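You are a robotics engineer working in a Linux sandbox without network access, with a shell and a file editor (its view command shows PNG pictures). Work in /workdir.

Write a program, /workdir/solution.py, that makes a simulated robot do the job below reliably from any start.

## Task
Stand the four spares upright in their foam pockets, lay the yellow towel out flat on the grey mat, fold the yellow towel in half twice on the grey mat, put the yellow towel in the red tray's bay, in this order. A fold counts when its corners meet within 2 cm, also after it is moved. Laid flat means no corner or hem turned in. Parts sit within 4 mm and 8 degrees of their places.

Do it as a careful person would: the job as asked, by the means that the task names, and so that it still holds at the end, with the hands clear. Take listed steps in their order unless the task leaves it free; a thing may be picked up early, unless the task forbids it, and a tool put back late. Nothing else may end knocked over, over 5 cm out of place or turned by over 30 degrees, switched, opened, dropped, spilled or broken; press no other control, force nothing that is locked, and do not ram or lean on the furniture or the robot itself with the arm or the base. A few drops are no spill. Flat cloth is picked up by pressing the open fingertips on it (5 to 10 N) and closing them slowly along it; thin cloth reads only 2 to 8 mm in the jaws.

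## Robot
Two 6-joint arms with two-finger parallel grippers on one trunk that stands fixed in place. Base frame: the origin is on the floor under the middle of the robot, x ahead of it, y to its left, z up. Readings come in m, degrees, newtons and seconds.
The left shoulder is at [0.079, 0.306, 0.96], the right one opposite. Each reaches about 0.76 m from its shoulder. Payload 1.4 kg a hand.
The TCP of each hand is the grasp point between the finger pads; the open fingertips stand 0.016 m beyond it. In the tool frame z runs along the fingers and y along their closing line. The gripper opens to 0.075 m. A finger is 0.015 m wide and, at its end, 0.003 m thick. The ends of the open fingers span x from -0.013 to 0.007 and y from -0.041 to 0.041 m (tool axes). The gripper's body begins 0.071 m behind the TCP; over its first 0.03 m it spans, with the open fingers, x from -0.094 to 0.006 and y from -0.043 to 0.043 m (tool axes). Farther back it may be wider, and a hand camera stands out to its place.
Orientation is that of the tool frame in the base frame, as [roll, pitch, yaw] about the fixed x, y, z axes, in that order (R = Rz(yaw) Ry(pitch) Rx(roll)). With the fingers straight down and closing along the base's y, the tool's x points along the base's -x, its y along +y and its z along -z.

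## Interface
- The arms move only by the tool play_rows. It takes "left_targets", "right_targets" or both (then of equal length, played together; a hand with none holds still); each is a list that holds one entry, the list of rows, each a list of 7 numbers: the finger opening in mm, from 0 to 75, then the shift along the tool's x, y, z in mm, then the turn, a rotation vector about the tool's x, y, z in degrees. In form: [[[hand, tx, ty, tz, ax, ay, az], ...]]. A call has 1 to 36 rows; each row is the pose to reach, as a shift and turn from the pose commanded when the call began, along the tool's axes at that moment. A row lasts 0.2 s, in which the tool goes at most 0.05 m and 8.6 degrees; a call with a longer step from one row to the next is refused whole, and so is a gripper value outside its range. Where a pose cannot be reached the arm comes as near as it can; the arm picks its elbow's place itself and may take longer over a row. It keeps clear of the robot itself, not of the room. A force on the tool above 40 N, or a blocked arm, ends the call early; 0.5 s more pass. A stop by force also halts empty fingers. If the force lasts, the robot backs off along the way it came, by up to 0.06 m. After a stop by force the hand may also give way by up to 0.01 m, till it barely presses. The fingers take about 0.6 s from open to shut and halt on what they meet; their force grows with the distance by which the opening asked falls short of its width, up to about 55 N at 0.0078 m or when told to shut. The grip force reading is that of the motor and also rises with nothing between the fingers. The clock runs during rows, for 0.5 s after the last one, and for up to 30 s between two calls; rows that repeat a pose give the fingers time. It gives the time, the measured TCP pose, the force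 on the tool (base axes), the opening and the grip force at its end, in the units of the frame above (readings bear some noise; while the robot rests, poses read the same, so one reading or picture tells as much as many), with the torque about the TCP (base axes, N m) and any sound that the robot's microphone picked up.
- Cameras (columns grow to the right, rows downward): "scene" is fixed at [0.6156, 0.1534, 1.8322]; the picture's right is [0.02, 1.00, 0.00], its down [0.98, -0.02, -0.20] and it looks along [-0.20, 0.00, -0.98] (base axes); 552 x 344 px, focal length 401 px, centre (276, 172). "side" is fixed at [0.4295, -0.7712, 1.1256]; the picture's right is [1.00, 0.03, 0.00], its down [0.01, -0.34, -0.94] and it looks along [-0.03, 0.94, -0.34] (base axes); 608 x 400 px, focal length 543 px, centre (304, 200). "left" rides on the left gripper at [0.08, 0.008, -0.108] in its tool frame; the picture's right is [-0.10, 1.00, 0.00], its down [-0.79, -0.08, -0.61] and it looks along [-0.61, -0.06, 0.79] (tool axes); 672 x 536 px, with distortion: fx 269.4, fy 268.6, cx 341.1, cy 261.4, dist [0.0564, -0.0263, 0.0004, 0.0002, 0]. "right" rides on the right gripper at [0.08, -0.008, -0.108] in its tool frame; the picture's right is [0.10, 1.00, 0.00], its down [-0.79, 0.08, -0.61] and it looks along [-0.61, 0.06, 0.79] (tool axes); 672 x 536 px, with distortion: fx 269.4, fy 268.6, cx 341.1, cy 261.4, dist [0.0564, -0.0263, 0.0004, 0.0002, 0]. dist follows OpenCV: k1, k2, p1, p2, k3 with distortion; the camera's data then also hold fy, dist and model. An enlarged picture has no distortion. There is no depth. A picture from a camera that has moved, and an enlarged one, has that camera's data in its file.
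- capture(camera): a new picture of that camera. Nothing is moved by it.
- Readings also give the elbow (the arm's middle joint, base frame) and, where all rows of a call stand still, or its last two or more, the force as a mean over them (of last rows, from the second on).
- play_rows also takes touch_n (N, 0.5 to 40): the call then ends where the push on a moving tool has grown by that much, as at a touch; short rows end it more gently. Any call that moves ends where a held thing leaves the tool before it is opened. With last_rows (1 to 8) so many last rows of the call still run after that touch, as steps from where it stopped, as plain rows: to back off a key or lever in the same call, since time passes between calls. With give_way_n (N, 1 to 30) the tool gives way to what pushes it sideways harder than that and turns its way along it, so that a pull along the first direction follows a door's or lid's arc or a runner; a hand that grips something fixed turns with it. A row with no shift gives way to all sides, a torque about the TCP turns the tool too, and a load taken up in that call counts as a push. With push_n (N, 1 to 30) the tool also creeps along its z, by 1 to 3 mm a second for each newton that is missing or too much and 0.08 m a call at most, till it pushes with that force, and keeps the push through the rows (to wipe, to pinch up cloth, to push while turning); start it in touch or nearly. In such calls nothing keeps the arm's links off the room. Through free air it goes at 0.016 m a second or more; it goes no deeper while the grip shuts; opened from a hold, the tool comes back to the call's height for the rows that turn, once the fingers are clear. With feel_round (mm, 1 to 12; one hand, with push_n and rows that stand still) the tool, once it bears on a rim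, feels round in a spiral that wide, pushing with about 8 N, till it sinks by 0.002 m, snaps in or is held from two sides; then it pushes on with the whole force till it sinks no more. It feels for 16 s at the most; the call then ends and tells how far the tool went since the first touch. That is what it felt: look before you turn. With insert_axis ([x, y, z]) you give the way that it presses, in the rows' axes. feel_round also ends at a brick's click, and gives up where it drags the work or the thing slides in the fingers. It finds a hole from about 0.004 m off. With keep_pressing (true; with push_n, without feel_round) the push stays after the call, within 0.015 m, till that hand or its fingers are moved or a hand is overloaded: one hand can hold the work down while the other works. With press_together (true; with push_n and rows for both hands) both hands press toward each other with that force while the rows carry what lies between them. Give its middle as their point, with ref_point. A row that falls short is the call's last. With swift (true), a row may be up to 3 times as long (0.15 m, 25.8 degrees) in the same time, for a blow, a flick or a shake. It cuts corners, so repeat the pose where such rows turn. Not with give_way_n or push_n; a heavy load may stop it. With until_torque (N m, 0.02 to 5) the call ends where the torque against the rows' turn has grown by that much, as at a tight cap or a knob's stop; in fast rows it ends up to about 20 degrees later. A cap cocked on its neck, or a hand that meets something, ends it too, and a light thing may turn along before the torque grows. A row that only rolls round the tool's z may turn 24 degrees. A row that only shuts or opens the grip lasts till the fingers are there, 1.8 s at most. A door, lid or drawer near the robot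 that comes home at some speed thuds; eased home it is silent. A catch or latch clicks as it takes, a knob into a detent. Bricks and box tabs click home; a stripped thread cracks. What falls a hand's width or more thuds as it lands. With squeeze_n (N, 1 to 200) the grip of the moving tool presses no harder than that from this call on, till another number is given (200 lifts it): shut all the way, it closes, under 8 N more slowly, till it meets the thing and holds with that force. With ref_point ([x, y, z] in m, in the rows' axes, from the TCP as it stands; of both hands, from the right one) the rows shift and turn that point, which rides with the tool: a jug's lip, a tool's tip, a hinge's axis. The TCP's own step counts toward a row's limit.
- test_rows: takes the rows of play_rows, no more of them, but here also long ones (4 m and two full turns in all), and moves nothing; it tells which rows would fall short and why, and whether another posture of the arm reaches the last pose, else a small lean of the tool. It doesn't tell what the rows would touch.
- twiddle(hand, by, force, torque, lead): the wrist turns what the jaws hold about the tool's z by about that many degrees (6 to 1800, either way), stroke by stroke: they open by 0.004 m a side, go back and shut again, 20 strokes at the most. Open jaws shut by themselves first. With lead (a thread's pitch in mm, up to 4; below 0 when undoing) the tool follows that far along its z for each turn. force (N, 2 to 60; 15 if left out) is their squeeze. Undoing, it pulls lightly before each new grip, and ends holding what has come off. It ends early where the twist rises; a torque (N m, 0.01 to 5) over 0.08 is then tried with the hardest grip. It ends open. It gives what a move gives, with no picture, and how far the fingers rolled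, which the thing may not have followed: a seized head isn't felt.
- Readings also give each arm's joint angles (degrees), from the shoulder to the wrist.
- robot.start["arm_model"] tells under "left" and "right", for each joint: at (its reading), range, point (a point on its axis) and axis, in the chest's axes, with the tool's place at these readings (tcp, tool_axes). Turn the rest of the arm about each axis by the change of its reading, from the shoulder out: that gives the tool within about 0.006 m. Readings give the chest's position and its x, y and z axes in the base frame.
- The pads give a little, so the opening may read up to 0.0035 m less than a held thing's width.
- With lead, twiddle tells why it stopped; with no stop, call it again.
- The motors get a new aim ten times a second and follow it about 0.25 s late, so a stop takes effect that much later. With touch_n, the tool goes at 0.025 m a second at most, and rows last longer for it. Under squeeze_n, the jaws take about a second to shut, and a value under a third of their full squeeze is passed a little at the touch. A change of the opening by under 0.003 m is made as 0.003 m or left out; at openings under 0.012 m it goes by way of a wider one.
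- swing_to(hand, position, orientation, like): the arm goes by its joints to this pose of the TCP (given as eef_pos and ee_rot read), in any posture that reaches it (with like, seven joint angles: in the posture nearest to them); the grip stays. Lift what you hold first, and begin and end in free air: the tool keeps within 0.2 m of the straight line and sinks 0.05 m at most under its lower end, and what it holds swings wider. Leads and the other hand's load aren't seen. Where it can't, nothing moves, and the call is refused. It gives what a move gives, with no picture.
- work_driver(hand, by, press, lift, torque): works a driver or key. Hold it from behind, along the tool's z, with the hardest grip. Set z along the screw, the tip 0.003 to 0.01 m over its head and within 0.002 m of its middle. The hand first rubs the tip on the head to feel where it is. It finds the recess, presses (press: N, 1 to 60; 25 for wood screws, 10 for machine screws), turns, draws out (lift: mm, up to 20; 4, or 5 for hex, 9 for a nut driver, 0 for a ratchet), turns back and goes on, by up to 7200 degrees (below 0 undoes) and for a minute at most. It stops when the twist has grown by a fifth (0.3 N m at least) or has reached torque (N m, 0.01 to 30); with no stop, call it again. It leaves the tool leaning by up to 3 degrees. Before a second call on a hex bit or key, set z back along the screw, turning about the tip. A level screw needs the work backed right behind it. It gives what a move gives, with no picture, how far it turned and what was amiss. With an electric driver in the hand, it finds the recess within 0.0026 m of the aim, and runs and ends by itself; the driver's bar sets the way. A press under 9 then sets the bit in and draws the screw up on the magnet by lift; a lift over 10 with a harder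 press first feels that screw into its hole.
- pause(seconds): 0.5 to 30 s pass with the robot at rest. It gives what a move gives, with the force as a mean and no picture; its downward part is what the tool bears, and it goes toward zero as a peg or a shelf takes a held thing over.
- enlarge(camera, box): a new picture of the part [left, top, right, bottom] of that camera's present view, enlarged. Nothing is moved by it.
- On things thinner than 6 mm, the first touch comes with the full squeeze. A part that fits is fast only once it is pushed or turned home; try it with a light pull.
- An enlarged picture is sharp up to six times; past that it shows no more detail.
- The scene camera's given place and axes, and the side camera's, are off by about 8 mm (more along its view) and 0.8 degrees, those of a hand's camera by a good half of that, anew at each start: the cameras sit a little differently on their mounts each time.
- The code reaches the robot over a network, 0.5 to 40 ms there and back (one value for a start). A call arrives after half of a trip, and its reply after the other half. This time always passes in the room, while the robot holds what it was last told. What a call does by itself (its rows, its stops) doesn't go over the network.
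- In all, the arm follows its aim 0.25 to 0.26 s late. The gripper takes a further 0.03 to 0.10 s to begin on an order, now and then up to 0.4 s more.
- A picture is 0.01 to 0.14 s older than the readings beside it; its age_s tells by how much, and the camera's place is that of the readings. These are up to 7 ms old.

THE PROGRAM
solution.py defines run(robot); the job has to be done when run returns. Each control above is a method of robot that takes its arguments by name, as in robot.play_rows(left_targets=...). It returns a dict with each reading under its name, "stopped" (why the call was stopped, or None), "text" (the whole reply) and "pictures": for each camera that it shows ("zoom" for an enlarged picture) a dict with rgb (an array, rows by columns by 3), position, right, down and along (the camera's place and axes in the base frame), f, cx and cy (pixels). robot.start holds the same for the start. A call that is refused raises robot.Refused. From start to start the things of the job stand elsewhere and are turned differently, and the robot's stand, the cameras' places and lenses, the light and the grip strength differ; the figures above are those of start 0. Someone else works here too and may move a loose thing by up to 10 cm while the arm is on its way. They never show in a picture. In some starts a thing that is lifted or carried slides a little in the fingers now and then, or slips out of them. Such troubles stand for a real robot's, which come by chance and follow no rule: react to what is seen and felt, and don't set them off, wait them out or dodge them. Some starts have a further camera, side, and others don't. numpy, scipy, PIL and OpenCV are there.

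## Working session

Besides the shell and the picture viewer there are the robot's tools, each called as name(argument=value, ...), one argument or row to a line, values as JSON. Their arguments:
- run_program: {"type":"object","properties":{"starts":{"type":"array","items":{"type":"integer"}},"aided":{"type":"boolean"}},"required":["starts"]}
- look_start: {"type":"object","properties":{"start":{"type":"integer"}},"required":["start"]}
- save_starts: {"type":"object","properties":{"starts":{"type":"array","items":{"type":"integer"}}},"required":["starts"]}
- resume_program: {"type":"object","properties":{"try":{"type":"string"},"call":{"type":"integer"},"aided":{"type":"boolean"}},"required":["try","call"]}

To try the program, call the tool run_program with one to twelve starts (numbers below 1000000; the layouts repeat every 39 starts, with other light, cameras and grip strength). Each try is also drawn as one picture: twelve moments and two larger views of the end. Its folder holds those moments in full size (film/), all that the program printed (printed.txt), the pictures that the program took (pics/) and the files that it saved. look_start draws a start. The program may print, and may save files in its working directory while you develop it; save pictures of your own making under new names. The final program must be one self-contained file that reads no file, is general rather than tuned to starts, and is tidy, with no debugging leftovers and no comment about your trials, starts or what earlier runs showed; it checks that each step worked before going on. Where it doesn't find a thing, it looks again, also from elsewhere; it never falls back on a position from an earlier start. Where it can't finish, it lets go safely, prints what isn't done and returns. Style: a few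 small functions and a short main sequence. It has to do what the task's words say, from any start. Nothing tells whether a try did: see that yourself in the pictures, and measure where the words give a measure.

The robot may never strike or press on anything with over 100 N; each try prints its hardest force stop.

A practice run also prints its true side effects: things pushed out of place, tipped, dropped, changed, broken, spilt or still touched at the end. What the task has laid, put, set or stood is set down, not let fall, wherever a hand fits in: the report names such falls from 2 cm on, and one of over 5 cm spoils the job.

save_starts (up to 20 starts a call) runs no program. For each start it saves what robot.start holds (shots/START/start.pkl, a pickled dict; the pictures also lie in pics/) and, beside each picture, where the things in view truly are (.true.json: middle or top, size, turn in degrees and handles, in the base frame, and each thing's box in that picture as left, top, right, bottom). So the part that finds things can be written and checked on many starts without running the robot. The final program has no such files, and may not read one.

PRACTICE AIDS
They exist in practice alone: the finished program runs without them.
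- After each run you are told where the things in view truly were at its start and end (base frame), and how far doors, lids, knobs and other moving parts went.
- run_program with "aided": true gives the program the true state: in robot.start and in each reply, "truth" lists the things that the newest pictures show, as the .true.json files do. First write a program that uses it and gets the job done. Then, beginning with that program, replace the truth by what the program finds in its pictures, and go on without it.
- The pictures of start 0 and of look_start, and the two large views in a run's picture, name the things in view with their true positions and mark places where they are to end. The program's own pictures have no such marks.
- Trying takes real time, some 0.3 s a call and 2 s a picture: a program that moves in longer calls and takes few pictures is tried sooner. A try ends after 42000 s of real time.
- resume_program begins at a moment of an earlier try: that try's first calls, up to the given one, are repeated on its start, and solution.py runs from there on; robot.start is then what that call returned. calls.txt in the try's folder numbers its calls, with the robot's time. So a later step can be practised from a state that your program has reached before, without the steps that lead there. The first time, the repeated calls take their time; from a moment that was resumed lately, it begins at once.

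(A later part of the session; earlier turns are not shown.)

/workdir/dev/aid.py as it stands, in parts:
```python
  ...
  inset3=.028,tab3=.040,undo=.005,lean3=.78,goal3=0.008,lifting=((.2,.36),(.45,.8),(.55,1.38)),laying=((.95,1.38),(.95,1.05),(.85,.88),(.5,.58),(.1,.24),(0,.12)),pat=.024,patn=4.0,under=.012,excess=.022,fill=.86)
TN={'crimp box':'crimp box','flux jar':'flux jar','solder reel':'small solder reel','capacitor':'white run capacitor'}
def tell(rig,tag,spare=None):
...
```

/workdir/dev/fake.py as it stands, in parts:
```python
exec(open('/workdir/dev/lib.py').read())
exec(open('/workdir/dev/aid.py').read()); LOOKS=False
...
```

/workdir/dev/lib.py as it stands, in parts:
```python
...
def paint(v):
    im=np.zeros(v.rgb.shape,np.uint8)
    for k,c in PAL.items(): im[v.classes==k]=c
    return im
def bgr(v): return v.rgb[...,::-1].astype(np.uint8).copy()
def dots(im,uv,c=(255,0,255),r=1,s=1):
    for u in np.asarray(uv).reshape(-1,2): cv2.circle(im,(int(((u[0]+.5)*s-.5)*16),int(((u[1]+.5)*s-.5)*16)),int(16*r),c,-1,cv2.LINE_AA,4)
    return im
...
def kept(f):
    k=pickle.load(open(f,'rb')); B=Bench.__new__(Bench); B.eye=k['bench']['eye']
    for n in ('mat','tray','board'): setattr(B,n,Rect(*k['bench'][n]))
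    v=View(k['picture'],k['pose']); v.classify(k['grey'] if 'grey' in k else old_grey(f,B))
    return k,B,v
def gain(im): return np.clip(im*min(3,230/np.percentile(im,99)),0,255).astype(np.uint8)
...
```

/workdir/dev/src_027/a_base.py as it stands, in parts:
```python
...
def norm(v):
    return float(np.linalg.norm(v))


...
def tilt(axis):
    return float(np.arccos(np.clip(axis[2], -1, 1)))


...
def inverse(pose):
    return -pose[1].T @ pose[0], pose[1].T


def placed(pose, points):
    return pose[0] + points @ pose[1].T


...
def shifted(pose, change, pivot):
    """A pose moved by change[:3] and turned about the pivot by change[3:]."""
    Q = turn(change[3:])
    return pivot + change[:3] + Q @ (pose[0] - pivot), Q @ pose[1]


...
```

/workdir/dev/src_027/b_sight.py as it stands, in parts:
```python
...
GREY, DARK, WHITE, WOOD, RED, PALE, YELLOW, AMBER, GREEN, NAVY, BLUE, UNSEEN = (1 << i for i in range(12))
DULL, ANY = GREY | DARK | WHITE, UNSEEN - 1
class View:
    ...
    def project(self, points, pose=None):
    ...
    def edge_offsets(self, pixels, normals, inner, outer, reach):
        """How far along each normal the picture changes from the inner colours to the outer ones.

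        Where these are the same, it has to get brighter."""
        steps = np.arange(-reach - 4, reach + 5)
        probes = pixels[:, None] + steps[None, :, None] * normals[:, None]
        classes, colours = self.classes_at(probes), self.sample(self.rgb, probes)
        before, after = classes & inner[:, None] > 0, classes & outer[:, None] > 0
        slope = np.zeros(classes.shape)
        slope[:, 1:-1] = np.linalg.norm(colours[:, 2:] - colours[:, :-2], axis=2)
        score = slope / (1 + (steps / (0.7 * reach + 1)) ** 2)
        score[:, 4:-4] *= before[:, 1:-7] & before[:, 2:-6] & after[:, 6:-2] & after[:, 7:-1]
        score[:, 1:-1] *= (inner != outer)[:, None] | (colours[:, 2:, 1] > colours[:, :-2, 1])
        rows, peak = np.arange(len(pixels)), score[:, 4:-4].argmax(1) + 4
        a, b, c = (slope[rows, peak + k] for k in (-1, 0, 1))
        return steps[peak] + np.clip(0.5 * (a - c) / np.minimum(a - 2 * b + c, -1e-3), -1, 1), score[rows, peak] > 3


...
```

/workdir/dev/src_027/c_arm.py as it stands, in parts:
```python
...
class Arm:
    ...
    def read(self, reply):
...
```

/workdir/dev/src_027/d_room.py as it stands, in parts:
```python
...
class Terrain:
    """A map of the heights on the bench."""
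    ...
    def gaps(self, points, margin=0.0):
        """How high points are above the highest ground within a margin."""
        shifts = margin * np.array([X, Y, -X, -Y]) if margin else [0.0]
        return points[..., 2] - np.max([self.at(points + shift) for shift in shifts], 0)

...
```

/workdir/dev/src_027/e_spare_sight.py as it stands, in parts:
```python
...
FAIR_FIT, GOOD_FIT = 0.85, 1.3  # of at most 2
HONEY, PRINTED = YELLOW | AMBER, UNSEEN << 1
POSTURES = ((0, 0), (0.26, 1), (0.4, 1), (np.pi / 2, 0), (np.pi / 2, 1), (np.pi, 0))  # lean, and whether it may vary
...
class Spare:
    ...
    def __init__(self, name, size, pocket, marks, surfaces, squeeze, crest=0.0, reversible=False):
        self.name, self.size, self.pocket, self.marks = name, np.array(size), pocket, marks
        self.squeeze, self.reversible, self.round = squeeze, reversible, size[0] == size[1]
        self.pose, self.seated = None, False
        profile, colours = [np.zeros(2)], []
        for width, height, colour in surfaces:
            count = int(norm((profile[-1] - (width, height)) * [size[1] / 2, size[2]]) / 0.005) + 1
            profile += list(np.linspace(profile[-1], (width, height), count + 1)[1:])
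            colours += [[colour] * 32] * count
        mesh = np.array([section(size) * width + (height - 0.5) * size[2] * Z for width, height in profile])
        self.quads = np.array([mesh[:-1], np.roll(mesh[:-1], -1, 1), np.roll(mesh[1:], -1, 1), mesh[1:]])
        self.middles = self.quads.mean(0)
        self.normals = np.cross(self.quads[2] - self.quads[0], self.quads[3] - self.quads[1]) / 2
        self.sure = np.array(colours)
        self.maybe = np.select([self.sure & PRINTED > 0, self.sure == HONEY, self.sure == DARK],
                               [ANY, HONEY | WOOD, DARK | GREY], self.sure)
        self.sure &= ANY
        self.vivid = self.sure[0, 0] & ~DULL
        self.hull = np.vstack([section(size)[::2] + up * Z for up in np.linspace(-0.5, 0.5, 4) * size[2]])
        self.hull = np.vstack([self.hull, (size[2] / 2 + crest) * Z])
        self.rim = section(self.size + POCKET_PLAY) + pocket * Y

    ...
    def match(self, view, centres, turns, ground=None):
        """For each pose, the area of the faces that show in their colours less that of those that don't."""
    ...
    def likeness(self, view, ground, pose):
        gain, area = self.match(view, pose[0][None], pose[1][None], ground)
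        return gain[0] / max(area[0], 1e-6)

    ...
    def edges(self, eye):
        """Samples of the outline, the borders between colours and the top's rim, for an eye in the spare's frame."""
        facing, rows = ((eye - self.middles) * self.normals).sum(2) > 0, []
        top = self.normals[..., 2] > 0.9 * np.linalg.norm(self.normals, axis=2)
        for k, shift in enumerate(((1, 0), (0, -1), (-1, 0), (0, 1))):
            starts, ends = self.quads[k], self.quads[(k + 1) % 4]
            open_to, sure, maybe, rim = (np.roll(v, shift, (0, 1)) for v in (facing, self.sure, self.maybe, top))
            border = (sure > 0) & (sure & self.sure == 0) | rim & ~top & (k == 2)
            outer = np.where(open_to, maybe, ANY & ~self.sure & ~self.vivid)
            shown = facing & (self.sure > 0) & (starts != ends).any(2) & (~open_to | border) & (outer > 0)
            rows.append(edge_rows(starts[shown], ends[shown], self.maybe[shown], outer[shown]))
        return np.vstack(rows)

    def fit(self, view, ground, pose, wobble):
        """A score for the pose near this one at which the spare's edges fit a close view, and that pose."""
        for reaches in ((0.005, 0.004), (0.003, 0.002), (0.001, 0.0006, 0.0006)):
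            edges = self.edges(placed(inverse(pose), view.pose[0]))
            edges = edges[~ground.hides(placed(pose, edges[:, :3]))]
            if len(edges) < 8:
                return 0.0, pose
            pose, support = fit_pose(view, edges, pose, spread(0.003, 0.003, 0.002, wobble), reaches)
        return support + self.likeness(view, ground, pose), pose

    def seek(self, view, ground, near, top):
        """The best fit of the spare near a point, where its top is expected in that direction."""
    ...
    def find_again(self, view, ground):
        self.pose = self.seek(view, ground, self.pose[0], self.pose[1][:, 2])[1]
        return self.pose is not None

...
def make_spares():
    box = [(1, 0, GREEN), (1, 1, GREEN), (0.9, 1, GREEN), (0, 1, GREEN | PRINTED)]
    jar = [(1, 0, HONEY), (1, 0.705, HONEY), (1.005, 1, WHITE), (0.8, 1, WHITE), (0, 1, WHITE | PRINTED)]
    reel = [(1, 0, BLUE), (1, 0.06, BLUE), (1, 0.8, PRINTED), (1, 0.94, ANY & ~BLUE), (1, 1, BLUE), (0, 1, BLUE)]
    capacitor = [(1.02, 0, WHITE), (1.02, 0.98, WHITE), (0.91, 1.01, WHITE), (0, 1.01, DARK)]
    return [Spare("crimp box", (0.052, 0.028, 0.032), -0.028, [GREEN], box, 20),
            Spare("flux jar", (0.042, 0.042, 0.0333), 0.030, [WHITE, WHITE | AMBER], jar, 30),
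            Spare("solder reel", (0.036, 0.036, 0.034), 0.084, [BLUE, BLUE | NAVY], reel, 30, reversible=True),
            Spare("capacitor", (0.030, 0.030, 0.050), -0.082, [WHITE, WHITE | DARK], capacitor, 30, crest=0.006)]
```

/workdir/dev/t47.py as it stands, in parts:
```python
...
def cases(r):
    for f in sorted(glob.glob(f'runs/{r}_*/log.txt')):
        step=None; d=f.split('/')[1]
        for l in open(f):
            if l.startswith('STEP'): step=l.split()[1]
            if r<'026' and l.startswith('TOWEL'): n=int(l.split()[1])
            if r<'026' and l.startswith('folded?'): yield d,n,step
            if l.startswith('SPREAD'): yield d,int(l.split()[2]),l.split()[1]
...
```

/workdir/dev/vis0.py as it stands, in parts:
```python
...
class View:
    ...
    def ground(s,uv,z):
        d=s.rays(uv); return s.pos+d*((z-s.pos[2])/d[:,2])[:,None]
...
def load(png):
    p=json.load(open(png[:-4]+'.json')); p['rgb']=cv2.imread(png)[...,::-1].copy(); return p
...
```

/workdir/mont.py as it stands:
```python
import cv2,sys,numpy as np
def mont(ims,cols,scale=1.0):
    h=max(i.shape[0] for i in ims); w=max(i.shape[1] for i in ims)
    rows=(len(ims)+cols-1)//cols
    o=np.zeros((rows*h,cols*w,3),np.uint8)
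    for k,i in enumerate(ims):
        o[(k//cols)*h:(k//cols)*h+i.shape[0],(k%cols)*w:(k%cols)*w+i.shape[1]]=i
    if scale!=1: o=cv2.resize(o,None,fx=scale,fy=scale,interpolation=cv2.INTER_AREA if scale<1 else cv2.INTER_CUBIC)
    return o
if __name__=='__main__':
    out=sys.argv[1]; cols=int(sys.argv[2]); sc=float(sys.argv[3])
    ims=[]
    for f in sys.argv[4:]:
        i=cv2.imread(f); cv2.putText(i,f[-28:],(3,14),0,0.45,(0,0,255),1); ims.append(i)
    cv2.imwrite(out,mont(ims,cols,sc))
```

View /workdir/v/a.png

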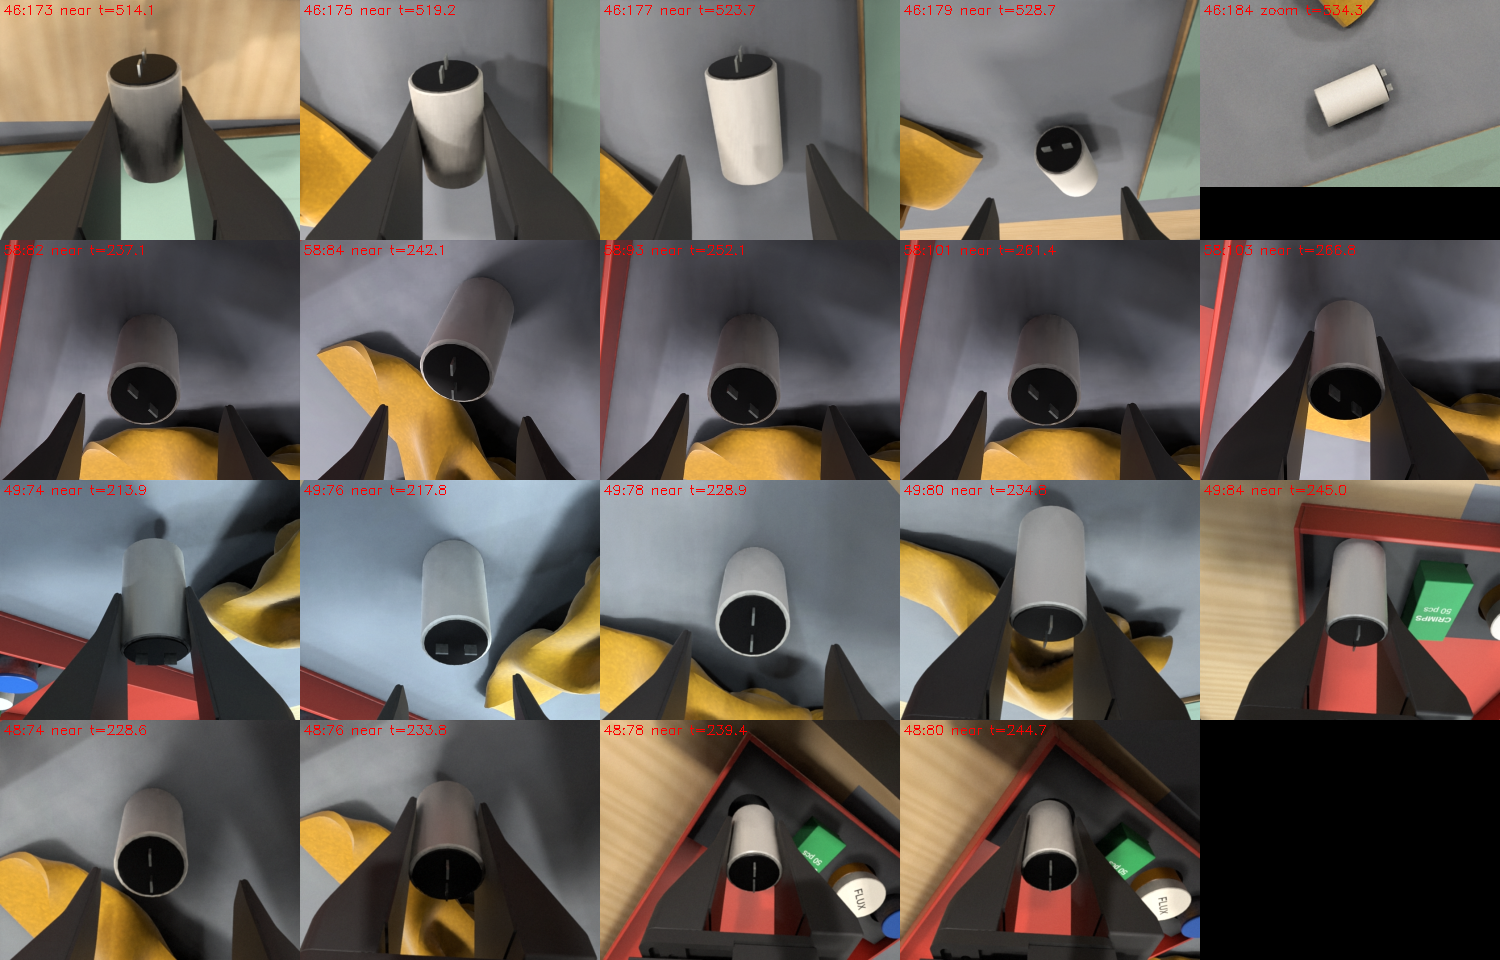

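```bash
cd /workdir && cat dev/lib.py; python3 - <<'EOF'
import pickle,glob
k=pickle.load(open('runs/027_start48/v078_near.pkl','rb')); print(k['truth']['white run capacitor']); print(k['truth']['crimp box']); print(k.keys()); print(k['picture'].keys(), k['picture']['rgb'].shape)
for r in ('013','015','017','018','027'): print(r,len(glob.glob(f'runs/{r}_*/v*_near.pkl')))
EOF
du -sh runs; df -h /workdir | tail -1
```

```text
import sys,glob,json,re,pickle; sys.path[:0]=['/workdir/dev','/workdir']
for _f in sorted(glob.glob('/workdir/src/[a-z]_*.py')): exec(compile(open(_f).read(),_f,'exec'))
from mont import mont
from vis0 import load,truth
np.set_printoptions(precision=4,suppress=True,linewidth=200)
def note(*a): pass
PAL={GREY:(128,128,128),DARK:(30,30,30),WHITE:(255,255,255),WOOD:(130,180,220),RED:(0,0,255),PALE:(150,200,120),YELLOW:(0,220,255),GREEN:(0,160,0),BLUE:(255,60,0),NAVY:(120,40,0),AMBER:(0,130,255)}
def paint(v):
    im=np.zeros(v.rgb.shape,np.uint8)
    for k,c in PAL.items(): im[v.classes==k]=c
    return im
def bgr(v): return v.rgb[...,::-1].astype(np.uint8).copy()
def dots(im,uv,c=(255,0,255),r=1,s=1):
    for u in np.asarray(uv).reshape(-1,2): cv2.circle(im,(int(((u[0]+.5)*s-.5)*16),int(((u[1]+.5)*s-.5)*16)),int(16*r),c,-1,cv2.LINE_AA,4)
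    return im
class Obj: pass
def old_grey(f,B):
    d=f.rsplit('/',1)[0]; tag=f.split('_')[-1][:-4]
    if tag=='near': tag=glob.glob(f"{d}/v{int(f.split('/v')[-1][:3])-1:03d}_*")[0].split('_')[-1][:-4]
    k=pickle.load(open(sorted(glob.glob(f'{d}/v*_{tag}.pkl'))[0],'rb')); return View(k['picture'],k['pose']).find_grey(B.mat.centre,0.42)
def kept(f):
    k=pickle.load(open(f,'rb')); B=Bench.__new__(Bench); B.eye=k['bench']['eye']
    for n in ('mat','tray','board'): setattr(B,n,Rect(*k['bench'][n]))
    v=View(k['picture'],k['pose']); v.classify(k['grey'] if 'grey' in k else old_grey(f,B))
    return k,B,v
def gain(im): return np.clip(im*min(3,230/np.percentile(im,99)),0,255).astype(np.uint8)
def own_corners(k,B):
    M=np.array(k['truth']['grey mat']['top']); return B.mat.centre+(np.array(k['truth']['yellow towel']['own_corners'])-M)@B.mat.axes.T
{'name': 'white run capacitor', 'centre': [0.234, -0.272, 0.795], 'size': [0.03, 0.03, 0.056], 'yaw': -145.0, 'tilt': 9, 'foot_top_z': [0.765, 0.826]}
{'name': 'crimp box', 'centre': [0.23, -0.223, 0.757], 'size': [0.028, 0.052, 0.032], 'yaw': -89.0, 'tilt': 0, 'foot_top_z': [0.741, 0.773]}
dict_keys(['picture', 'pose', 'grey', 'spares', 'bench', 't', 'truth', 'arms'])
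dict_keys(['position', 'right', 'down', 'along', 'f', 'cx', 'cy', 'age_s', 'rgb']) (538, 672, 3)
013 72
015 842
017 433
018 100
027 461
13G	runs
/dev/vda        252G   15G   67G  18% /
```

```bash
cd /workdir && cat > dev/cases.py <<'EOF'
exec(open('/workdir/dev/lib.py').read())
TN={'crimp box':'crimp box','flux jar':'flux jar','solder reel':'small solder reel','capacitor':'white run capacitor'}
def cases(runs,names=TN):
    out=[]
    for d in sorted(sum((glob.glob(f'/workdir/runs/{r}*') for r in runs),[])):
        v=None; last=None; found=None
        for line in open(d+'/log.txt'):
            m=re.match(r'   view (\d+) (\w+)',line)
            if m: v=(int(m[1]),m[2]); continue
            m=re.match(r'   find (\w+ ?[a-z]*) \[',line)
            if m and v[1]=='near':
                n=m[1].strip(); last=None
                if n in names: out.append(('find',n,f'{d}/v{v[0]:03d}_near.pkl',None))
            m=re.match(r'SPARE hold (.*) t=',line)
            if m and v[1]=='near':
                f=f'{d}/v{v[0]:03d}_near.pkl'
                if m[1] in names: out.append(('hold',m[1],f,last))
                last=f
    return out
def setup(case):
    kind,name,f,last=case; k,B,v=kept(f); spares=make_spares(); s=[x for x in spares if x.name==name][0]; T=k['truth']; t=T[TN[name]]
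    c=B.mat.centre+(np.array(t['centre'])-T['grey mat']['top'])@B.mat.axes.T
    hand=min(HANDS,key=lambda h:norm(k['arms'][h]['pose'][0]-v.pose[0])); prior=k['spares'][name]; arm=k['arms'][hand]['pose']
    if kind=='hold':
        R=prior[1]
        if last: R=arm[1]@pickle.load(open(last,'rb'))['arms'][hand]['pose'][1].T@R
        prior=(c-R[:,2]*.003*(name=='capacitor')+np.random.default_rng(int(f[-12:-9])).normal(0,.002,3),R)
    return k,B,v,s,Terrain(B,spares),prior,arm,c,t['tilt']
def err(s,pose,c,tl): return (pose[0]+pose[1][:,2]*.003*(s.name=='capacitor')-c)*1000, np.degrees(tilt(pose[1][:,2]))-tl
def draw(v,s,pose,im=None):
    im=gain(bgr(v)) if im is None else im
    e=s.edges(placed(inverse(pose),v.pose[0])); return dots(im,v.project(placed(pose,e[:,:3])),r=2.5)
def hold_fit(s,v,g,expected,arm):
    pad=placed(arm,-0.008*Z); best=FAIR_FIT,expected
    for swing,slide in itertools.product((0,0.3,-0.3,0.7,-0.7),(0,0.007,-0.007,0.015)):
        best=max(best,s.fit(v,g,shifted(expected,np.r_[-slide*Z,swing*arm[1][:,1]],pad),[0.06]*3),key=first)
        if best[0]>1.5: break
    return best
EOF
cat > dev/t50.py <<'EOF'
exec(open('/workdir/dev/cases.py').read())
ims=[]
for c in cases(['027_'],['capacitor']):
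    if not any(x in c[2] for x in sys.argv[1:]): continue
    k,B,v,s,g,prior,arm,tc,tl=setup(c)
    score,pose=hold_fit(s,v,g,prior,arm) if c[0]=='hold' else s.seek(v,g,prior[0],prior[1][:,2])
    print(c[2][-28:],round(score,2),err(s,pose,tc,tl) if pose else None)
    ims+=[cv2.resize(draw(v,s,pose) if pose else gain(bgr(v)),(400,320)),cv2.resize(paint(v),(400,320))]
cv2.imwrite('v/a.png',mont(ims,4))
EOF
python3 dev/t50.py 48/v076 48/v078 48/v080 49/v078 58/v082 58/v103 46/v173 49/v074
```

```text
ns/027_start46/v173_near.pkl 0.85 (array([ 1.9664, -0.1722,  0.4589]), np.float64(-2.225323688581554))
ns/027_start48/v076_near.pkl 0.85 (array([-1.1414,  3.5017,  1.9603]), np.float64(0.4540128002841851))
ns/027_start48/v078_near.pkl 1.4 (array([ 2.4984,  1.6062, -6.3194]), np.float64(1.777605969009386))
ns/027_start48/v080_near.pkl 1.27 (array([ 4.1182,  2.2083, -7.3523]), np.float64(-0.8293547327418109))
ns/027_start49/v074_near.pkl 0.85 (array([0.493 , 0.413 , 1.4736]), np.float64(-0.8398177490945723))
ns/027_start49/v078_near.pkl 0.89 (array([8.0068, 6.381 , 1.3617]), np.float64(31.759432990720953))
ns/027_start58/v082_near.pkl 0.92 (array([11.2096, -1.0804,  2.4743]), np.float64(29.120761271479388))
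ns/027_start58/v103_near.pkl 0.85 (array([ 2.2067, -2.5596,  1.2963]), np.float64(0.5979687153205352))
```

View /workdir/v/a.png

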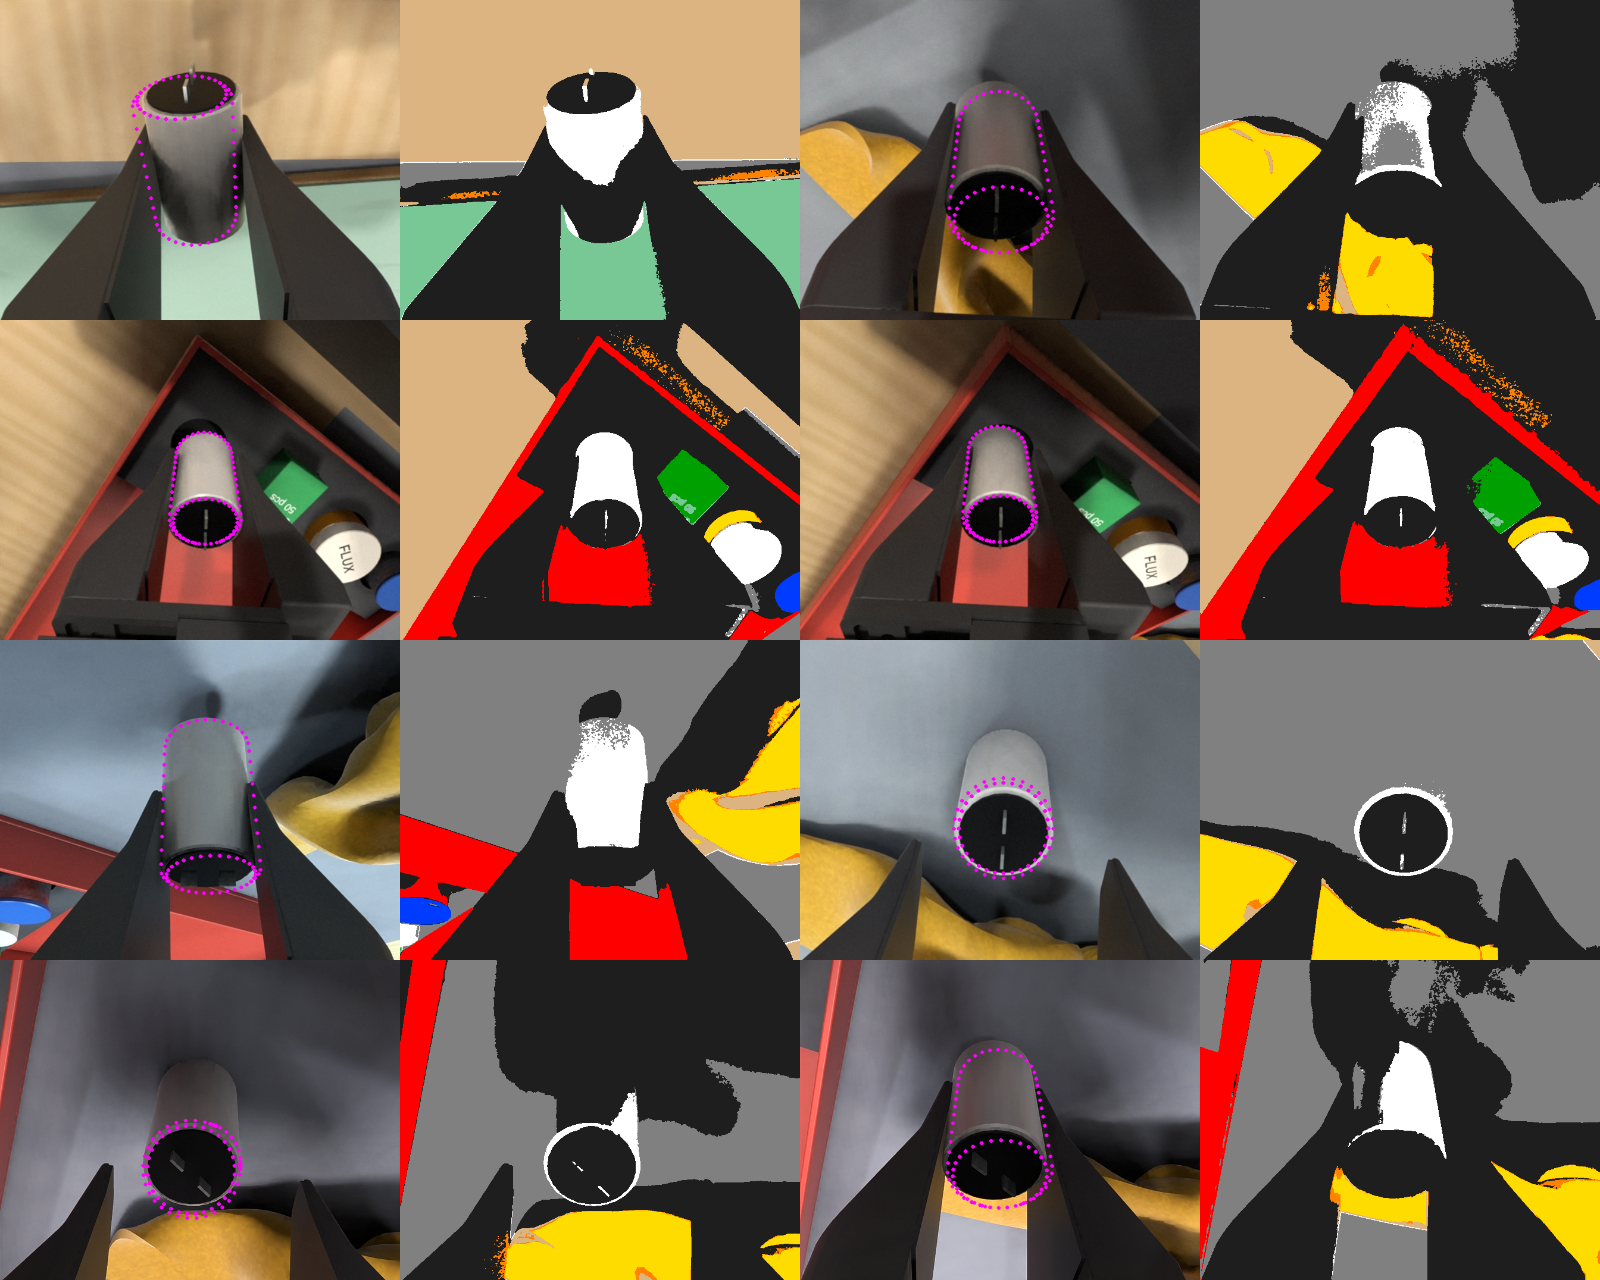

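```bash
cd /workdir && cat > dev/t51.py <<'EOF'
exec(open('/workdir/dev/cases.py').read())
cv2.setNumThreads(1)
name=sys.argv[1]; kinds=sys.argv[2]; runs=sys.argv[3].split(',')
if len(sys.argv)>4: exec(open(sys.argv[4]).read())
def one(c):
    k,B,v,s,g,prior,arm,tc,tl=setup(c)
    if c[0]=='hold': score,pose=hold_fit(s,v,g,prior,arm)
    else:
        s.pose=prior; s.find_again(v,g); pose=s.pose; score=0
    if pose is None or pose is prior: return c,score,None,None
    return (c,score)+err(s,pose,tc,tl)
import multiprocessing as mp
C=[c for c in cases(runs,[n for n in TN if name in n]) if c[0] in kinds]
with mp.get_context('fork').Pool(2) as p: Rs=p.map(one,C)
for kind in kinds.split(','):
    R=[r for r in Rs if r[0][0]==kind]; ok=[r for r in R if r[2] is not None]
    E=np.array([r[2] for r in ok]); Tt=np.array([r[3] for r in ok])
    print(kind,len(R),'none',[r[0][2].split('runs/')[1][:-9] for r in R if r[2] is None])
    print('  mean',E.mean(0).round(1),'sd',E.std(0).round(1),'|e| 50/90/max',np.percentile(np.linalg.norm(E,axis=1),[50,90,100]).round(1),'tilt',np.percentile(abs(Tt),[50,90,100]).round(1),'score',np.percentile([r[1] for r in ok],[0,10,50]).round(2))
    for r in ok:
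        if norm(r[2])>6.5 or abs(r[3])>5: print('    ',r[0][2].split('runs/')[1][:-9],round(r[1],2),r[2].round(1),round(r[3],1))
EOF
time OMP_NUM_THREADS=1 python3 dev/t51.py capacitor hold,find 027_,018_,017_
```

```text
hold 150 none ['017_start3/v140', '018_start13/v068', '018_start14/v080', '027_start46/v173', '027_start48/v076', '027_start49/v074', '027_start49/v080', '027_start49/v095', '027_start52/v080', '027_start58/v103']
  mean [ 1.6 -0.4 -3.1] sd [1.6 2.1 5.1] |e| 50/90/max [ 3.2 13.6 19. ] tilt [ 0.7 13.7 17.6] score [0.89 1.23 1.41]
     017_start0/v120 1.23 [  3.7   2.6 -14.9] 16.8
     017_start0/v132 1.09 [  2.6   2.2 -11.2] 12.8
     017_start10/v122 1.42 [  1.7   3.2 -13.1] 15.5
     017_start10/v126 1.4 [  2.5   0.4 -11.1] 13.7
     017_start10/v130 1.37 [  3.4   3.  -15.7] 16.5
     017_start10/v134 1.42 [ 5.6  0.5 -4.1] 1.3
     017_start22/v083 1.34 [  2.2   3.7 -13.4] 15.8
     017_start22/v087 1.49 [  3.3   0.4 -13.7] 13.5
     017_start22/v099 1.43 [  2.3   1.6 -13.8] 16.0
     017_start3/v086 1.3 [ 1.9 -7.1  1.5] -2.2
     017_start3/v098 1.39 [  1.1   1.3 -13. ] 14.1
     017_start3/v118 1.38 [  1.    0.4 -13.5] 13.7
     017_start3/v150 1.34 [  2.8  -3.2 -14.1] 14.6
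     018_start13/v070 0.89 [ -0.2  -0.6 -12.8] -17.6
     018_start13/v076 1.32 [  1.4   0.5 -12.8] -0.9
     018_start13/v088 1.28 [  3.2   0.1 -17.5] 16.7
     018_start4/v068 1.41 [ 5.6  1.9 -3.1] 1.5
     018_start4/v080 1.34 [  3.5   0.5 -16.3] 16.8
     027_start39/v068 1.39 [  8.8   0.3 -11.9] 3.5
     027_start39/v078 1.41 [ 4.4  0.7 -5.7] 1.5
     027_start40/v090 1.25 [  4.4  -1.1 -17.2] 14.8
     027_start41/v080 1.41 [  4.8   2.4 -16.8] 17.1
     027_start44/v080 1.5 [  5.5   3.4 -17.9] 15.2
     027_start48/v070 1.27 [ 4.2 -2.8 -4.4] -1.9
     027_start48/v078 1.4 [ 2.5  1.6 -6.3] 1.8
     027_start48/v080 1.27 [ 4.1  2.2 -7.4] -0.8
     027_start48/v091 1.4 [  4.1   4.2 -17.9] 15.3
     027_start49/v082 1.08 [ 1.9  1.2 -2.9] 7.0
     027_start58/v070 1.16 [-2.3 -7.5 -3.5] -0.3
     027_start58/v105 1.42 [-0.2 -4.5 -8.3] 1.7
find 73 none ['027_start46/v179', '027_start52/v111', '027_start52/v141', '027_start58/v074', '027_start58/v084', '027_start58/v093']
  mean [ 0.9 -0.3 -0.4] sd [1.9 2.1 1.4] |e| 50/90/max [ 1.8  4.3 11.5] tilt [ 0.3  0.9 31.8] score [0. 0. 0.]
     027_start49/v078 0 [8.  6.4 1.4] 31.8
     027_start52/v127 0 [5.  5.1 6.8] 23.0
     027_start58/v072 0 [-3.9 -5.5 -0.3] 1.0
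     027_start58/v082 0 [11.2 -1.1  2.5] 29.1
real	0m26.412s
user	0m47.522s
sys	0m1.802s
```

```bash
cd /workdir && for x in 40:90 41:80 44:80 48:91 39:68; do grep -A2 -E "view ${x#*:} near" runs/027_start${x%:*}/log.txt | cut -c1-170; done; python3 dev/t50.py 40/v090 41/v080 39/v068 44/v080
```

```text
   view 90 near
   hold 1.46 [-3.  -0.1 15.3] [ 0.5 15.8 -0.1] 0.0288
SPARE hold capacitor t=265.0 at [ 0.361 -0.285  0.751] tilt 15.7 seat [  3.9   1.1 -14.7] False | true tilt 0 foot 0.742 err [  3.6  -1.  -16.8]
   view 80 near
   hold 1.46 [-4.1  0.3 15.1] [ 0.4 16.7 -0. ] 0.0288
SPARE hold capacitor t=230.0 at [ 0.333 -0.155  0.753] tilt 16.9 seat [  3.    1.1 -12.7] False | true tilt 0 foot 0.744 err [  4.3   2.  -15.8]
   view 80 near
   hold 1.46 [-1.1 -0.3  9.1] [ 1.4 15.7 -0.4] 0.0291
SPARE hold capacitor t=249.9 at [ 0.283 -0.234  0.761] tilt 15.7 seat [ 4.7  2.1 -4.9] False | true tilt 0 foot 0.755 err [  6.   4. -19.]
   view 91 near
   hold 1.4 [-1.9 -0.2 15.3] [ 2.6 16.6 -0.6] 0.0288
SPARE hold capacitor t=271.9 at [ 0.236 -0.256  0.747] tilt 16.4 seat [  3.8   2.8 -18.7] False | true tilt 1 foot 0.741 err [  4.7   4.7 -18.8]
   view 68 near
   hold 1.35 [-4.  -0.1  5.9] [-0.2  1.9 -0.1] 0.029
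SPARE hold capacitor t=198.5 at [0.385 0.522 0.785] tilt 2.3 seat [ 17.3 752.3  18.6] False | true tilt 1 foot 0.764 err [ 4.8  1.  -5.4]
ns/027_start39/v068_near.pkl 1.39 (array([  8.7708,   0.3188, -11.9034]), np.float64(3.54742509070348))
ns/027_start40/v090_near.pkl 1.25 (array([  4.3525,  -1.0645, -17.1822]), np.float64(14.787966314548388))
ns/027_start41/v080_near.pkl 1.41 (array([  4.8394,   2.3661, -16.8321]), np.float64(17.11963820551397))
ns/027_start44/v080_near.pkl 1.5 (array([  5.5056,   3.4468, -17.907 ]), np.float64(15.1559563870897))
```

View /workdir/v/a.png

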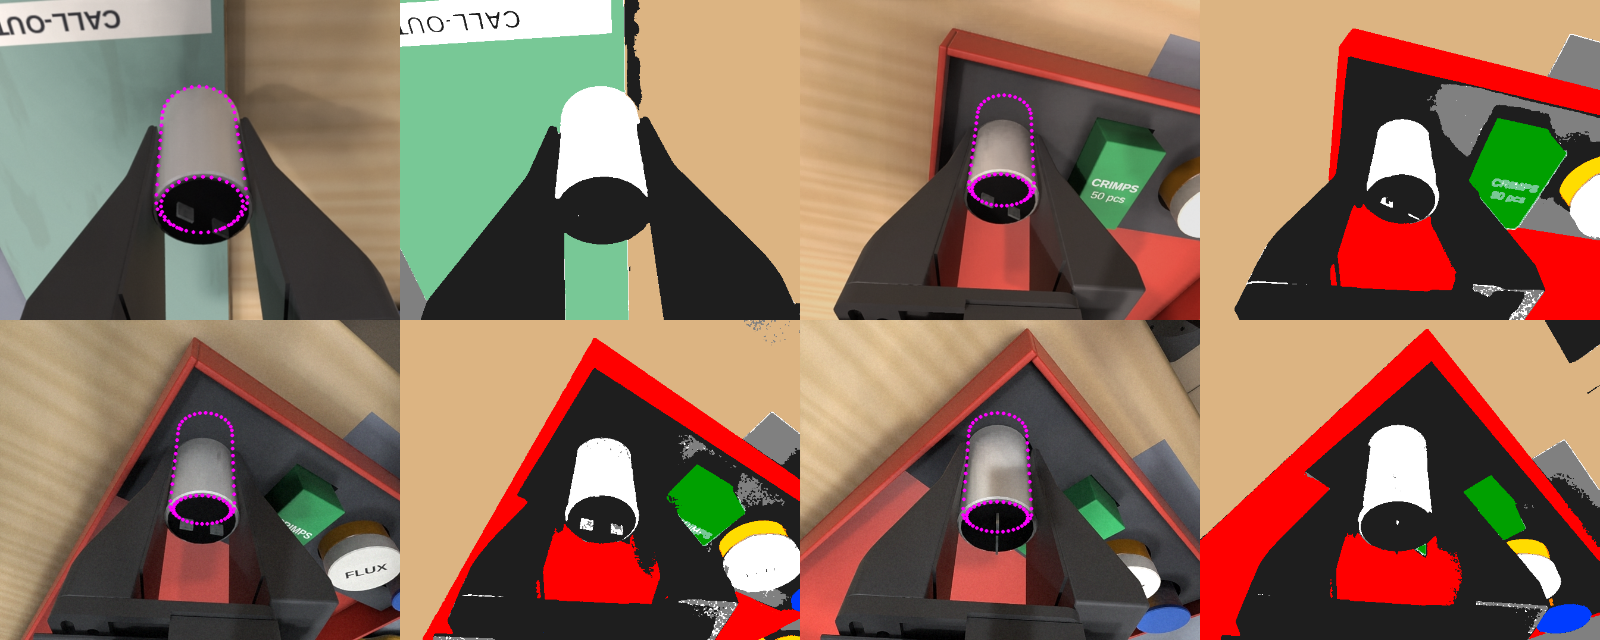

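```bash
cd /workdir && python3 - <<'EOF'
import re
def sub(f,a,b,n=1):
    s=open(f).read(); assert s.count(a)>=1,(f,a); open(f,'w').write(s.replace(a,b) if n==0 else s.replace(a,b,n))
f='src/b_sight.py'
sub(f,"Where these are the same, it has to get brighter.","Where the outer colours include the inner ones, it has to get brighter.")
sub(f,"(inner != outer)[:, None]","(inner & ~outer > 0)[:, None]")
f='src/e_spare_sight.py'
sub(f,"""        self.maybe = np.select([self.sure & PRINTED > 0, self.sure == HONEY, self.sure == DARK],
                               [ANY, HONEY | WOOD, DARK | GREY], self.sure)""",
"""        self.maybe = np.select([self.sure & PRINTED > 0, self.sure == HONEY, self.sure == DARK, self.sure & SHADED > 0],
                               [ANY, HONEY | WOOD, DARK | GREY, DULL], self.sure)""")
sub(f,"HONEY, PRINTED = YELLOW | AMBER, UNSEEN << 1","HONEY, PRINTED, SHADED = YELLOW | AMBER, UNSEEN << 1, UNSEEN << 2")
sub(f,"border = (sure > 0) & (sure & self.sure == 0) | rim & ~top & (k == 2)","border = ((sure > 0) | (self.sure == DARK)) & (sure & self.sure == 0) | rim & ~top & (k == 2)")
sub(f,"capacitor = [(1.02, 0, WHITE), (1.02, 0.98, WHITE), (0.91, 1.01, WHITE), (0, 1.01, DARK)]","capacitor = [(1.0, 0, WHITE), (1.0, 0.99, WHITE | SHADED), (0.92, 1.02, PRINTED), (0, 1.02, DARK)]")
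sub(f,"        return support + self.likeness(view, ground, pose), pose","""        sunk = -ground.gaps(placed(pose, self.hull * [0.7, 0.7, 1])).min()
        return support + self.likeness(view, ground, pose) - 40 * max(0, sunk - 0.004), pose""")
EOF
time OMP_NUM_THREADS=1 python3 dev/t51.py capacitor hold,find 027_,018_,017_
```

```text
hold 150 none []
  mean [ 1.  -0.5 -0.8] sd [1.3 1.9 2.8] |e| 50/90/max [ 2.4  4.7 18.4] tilt [ 0.4  1.5 38.5] score [0.89 1.51 1.78]
     017_start22/v085 1.61 [ 5.1  2.2 -3.2] -6.7
     017_start3/v086 1.13 [-0.3 -4.3 17.9] 38.5
     017_start3/v140 0.89 [-2.2  3.1  4.9] 17.1
     017_start3/v150 0.98 [  1.2  -3.4 -13.9] 16.5
     027_start40/v090 1.36 [ 4.2 -1.  -2.7] 6.3
     027_start44/v068 1.6 [ 0.8 -1.1 -6.4] -18.5
     027_start49/v082 1.16 [  6.1   4.1 -11.7] 12.1
     027_start58/v070 1.12 [ -2.6  -4.8 -12.8] 15.2
     027_start58/v105 1.22 [  4.   -2.5 -11.2] 15.8
find 73 none ['027_start46/v179']
  mean [ 0.4 -0.5 -1.1] sd [4.1 2.8 1.9] |e| 50/90/max [ 2.7  6.2 32. ] tilt [  0.5   1.1 179.9] score [0. 0. 0.]
     027_start49/v078 0 [8.7 4.  2.1] 22.8
     027_start52/v092 0 [-1.3 -2.3 -2.7] 179.9
     027_start52/v111 0 [-31.2  -7.2  -1.2] -66.7
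     027_start52/v127 0 [2.5 0.5 7.5] 23.0
     027_start52/v141 0 [ 7.1 13.   8. ] 23.0
     027_start58/v072 0 [-4.1 -5.1 -1. ] 0.4
real	0m17.051s
user	0m29.253s
sys	0m1.040s
```

```bash
cd /workdir && sed -i "s/cases(\['027_'\]/cases(['027_','017_','018_']/" dev/t50.py && python3 dev/t50.py 7_start22/v085 7_start3/v086 7_start3/v140 40/v090 44/v068 58/v070 58/v105 49/v078 52/v092 48/v078
```

```text
ns/017_start22/v085_near.pkl 1.61 (array([ 5.0594,  2.1597, -3.2454]), np.float64(-6.7229257862523415))
uns/017_start3/v086_near.pkl 1.13 (array([-0.2801, -4.3259, 17.8724]), np.float64(38.543562055174334))
uns/017_start3/v140_near.pkl 0.89 (array([-2.2416,  3.1356,  4.8709]), np.float64(17.061941069431576))
ns/027_start40/v090_near.pkl 1.36 (array([ 4.1827, -1.0476, -2.7001]), np.float64(6.333216451087535))
ns/027_start44/v068_near.pkl 1.6 (array([ 0.8324, -1.1186, -6.3695]), np.float64(-18.452834578782316))
ns/027_start48/v078_near.pkl 1.8 (array([ 0.8104,  0.1107, -1.3371]), np.float64(0.4953438660355278))
ns/027_start49/v078_near.pkl 1.08 (array([8.6701, 4.0423, 2.0947]), np.float64(22.778327113981465))
ns/027_start52/v092_near.pkl 1.51 (array([-1.3441, -2.2838, -2.729 ]), np.float64(179.94485496618358))
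ns/027_start58/v070_near.pkl 1.12 (array([ -2.5884,  -4.8245, -12.7806]), np.float64(15.200572720408552))
ns/027_start58/v105_near.pkl 1.22 (array([  4.0326,  -2.4875, -11.2373]), np.float64(15.752401995194386))
```

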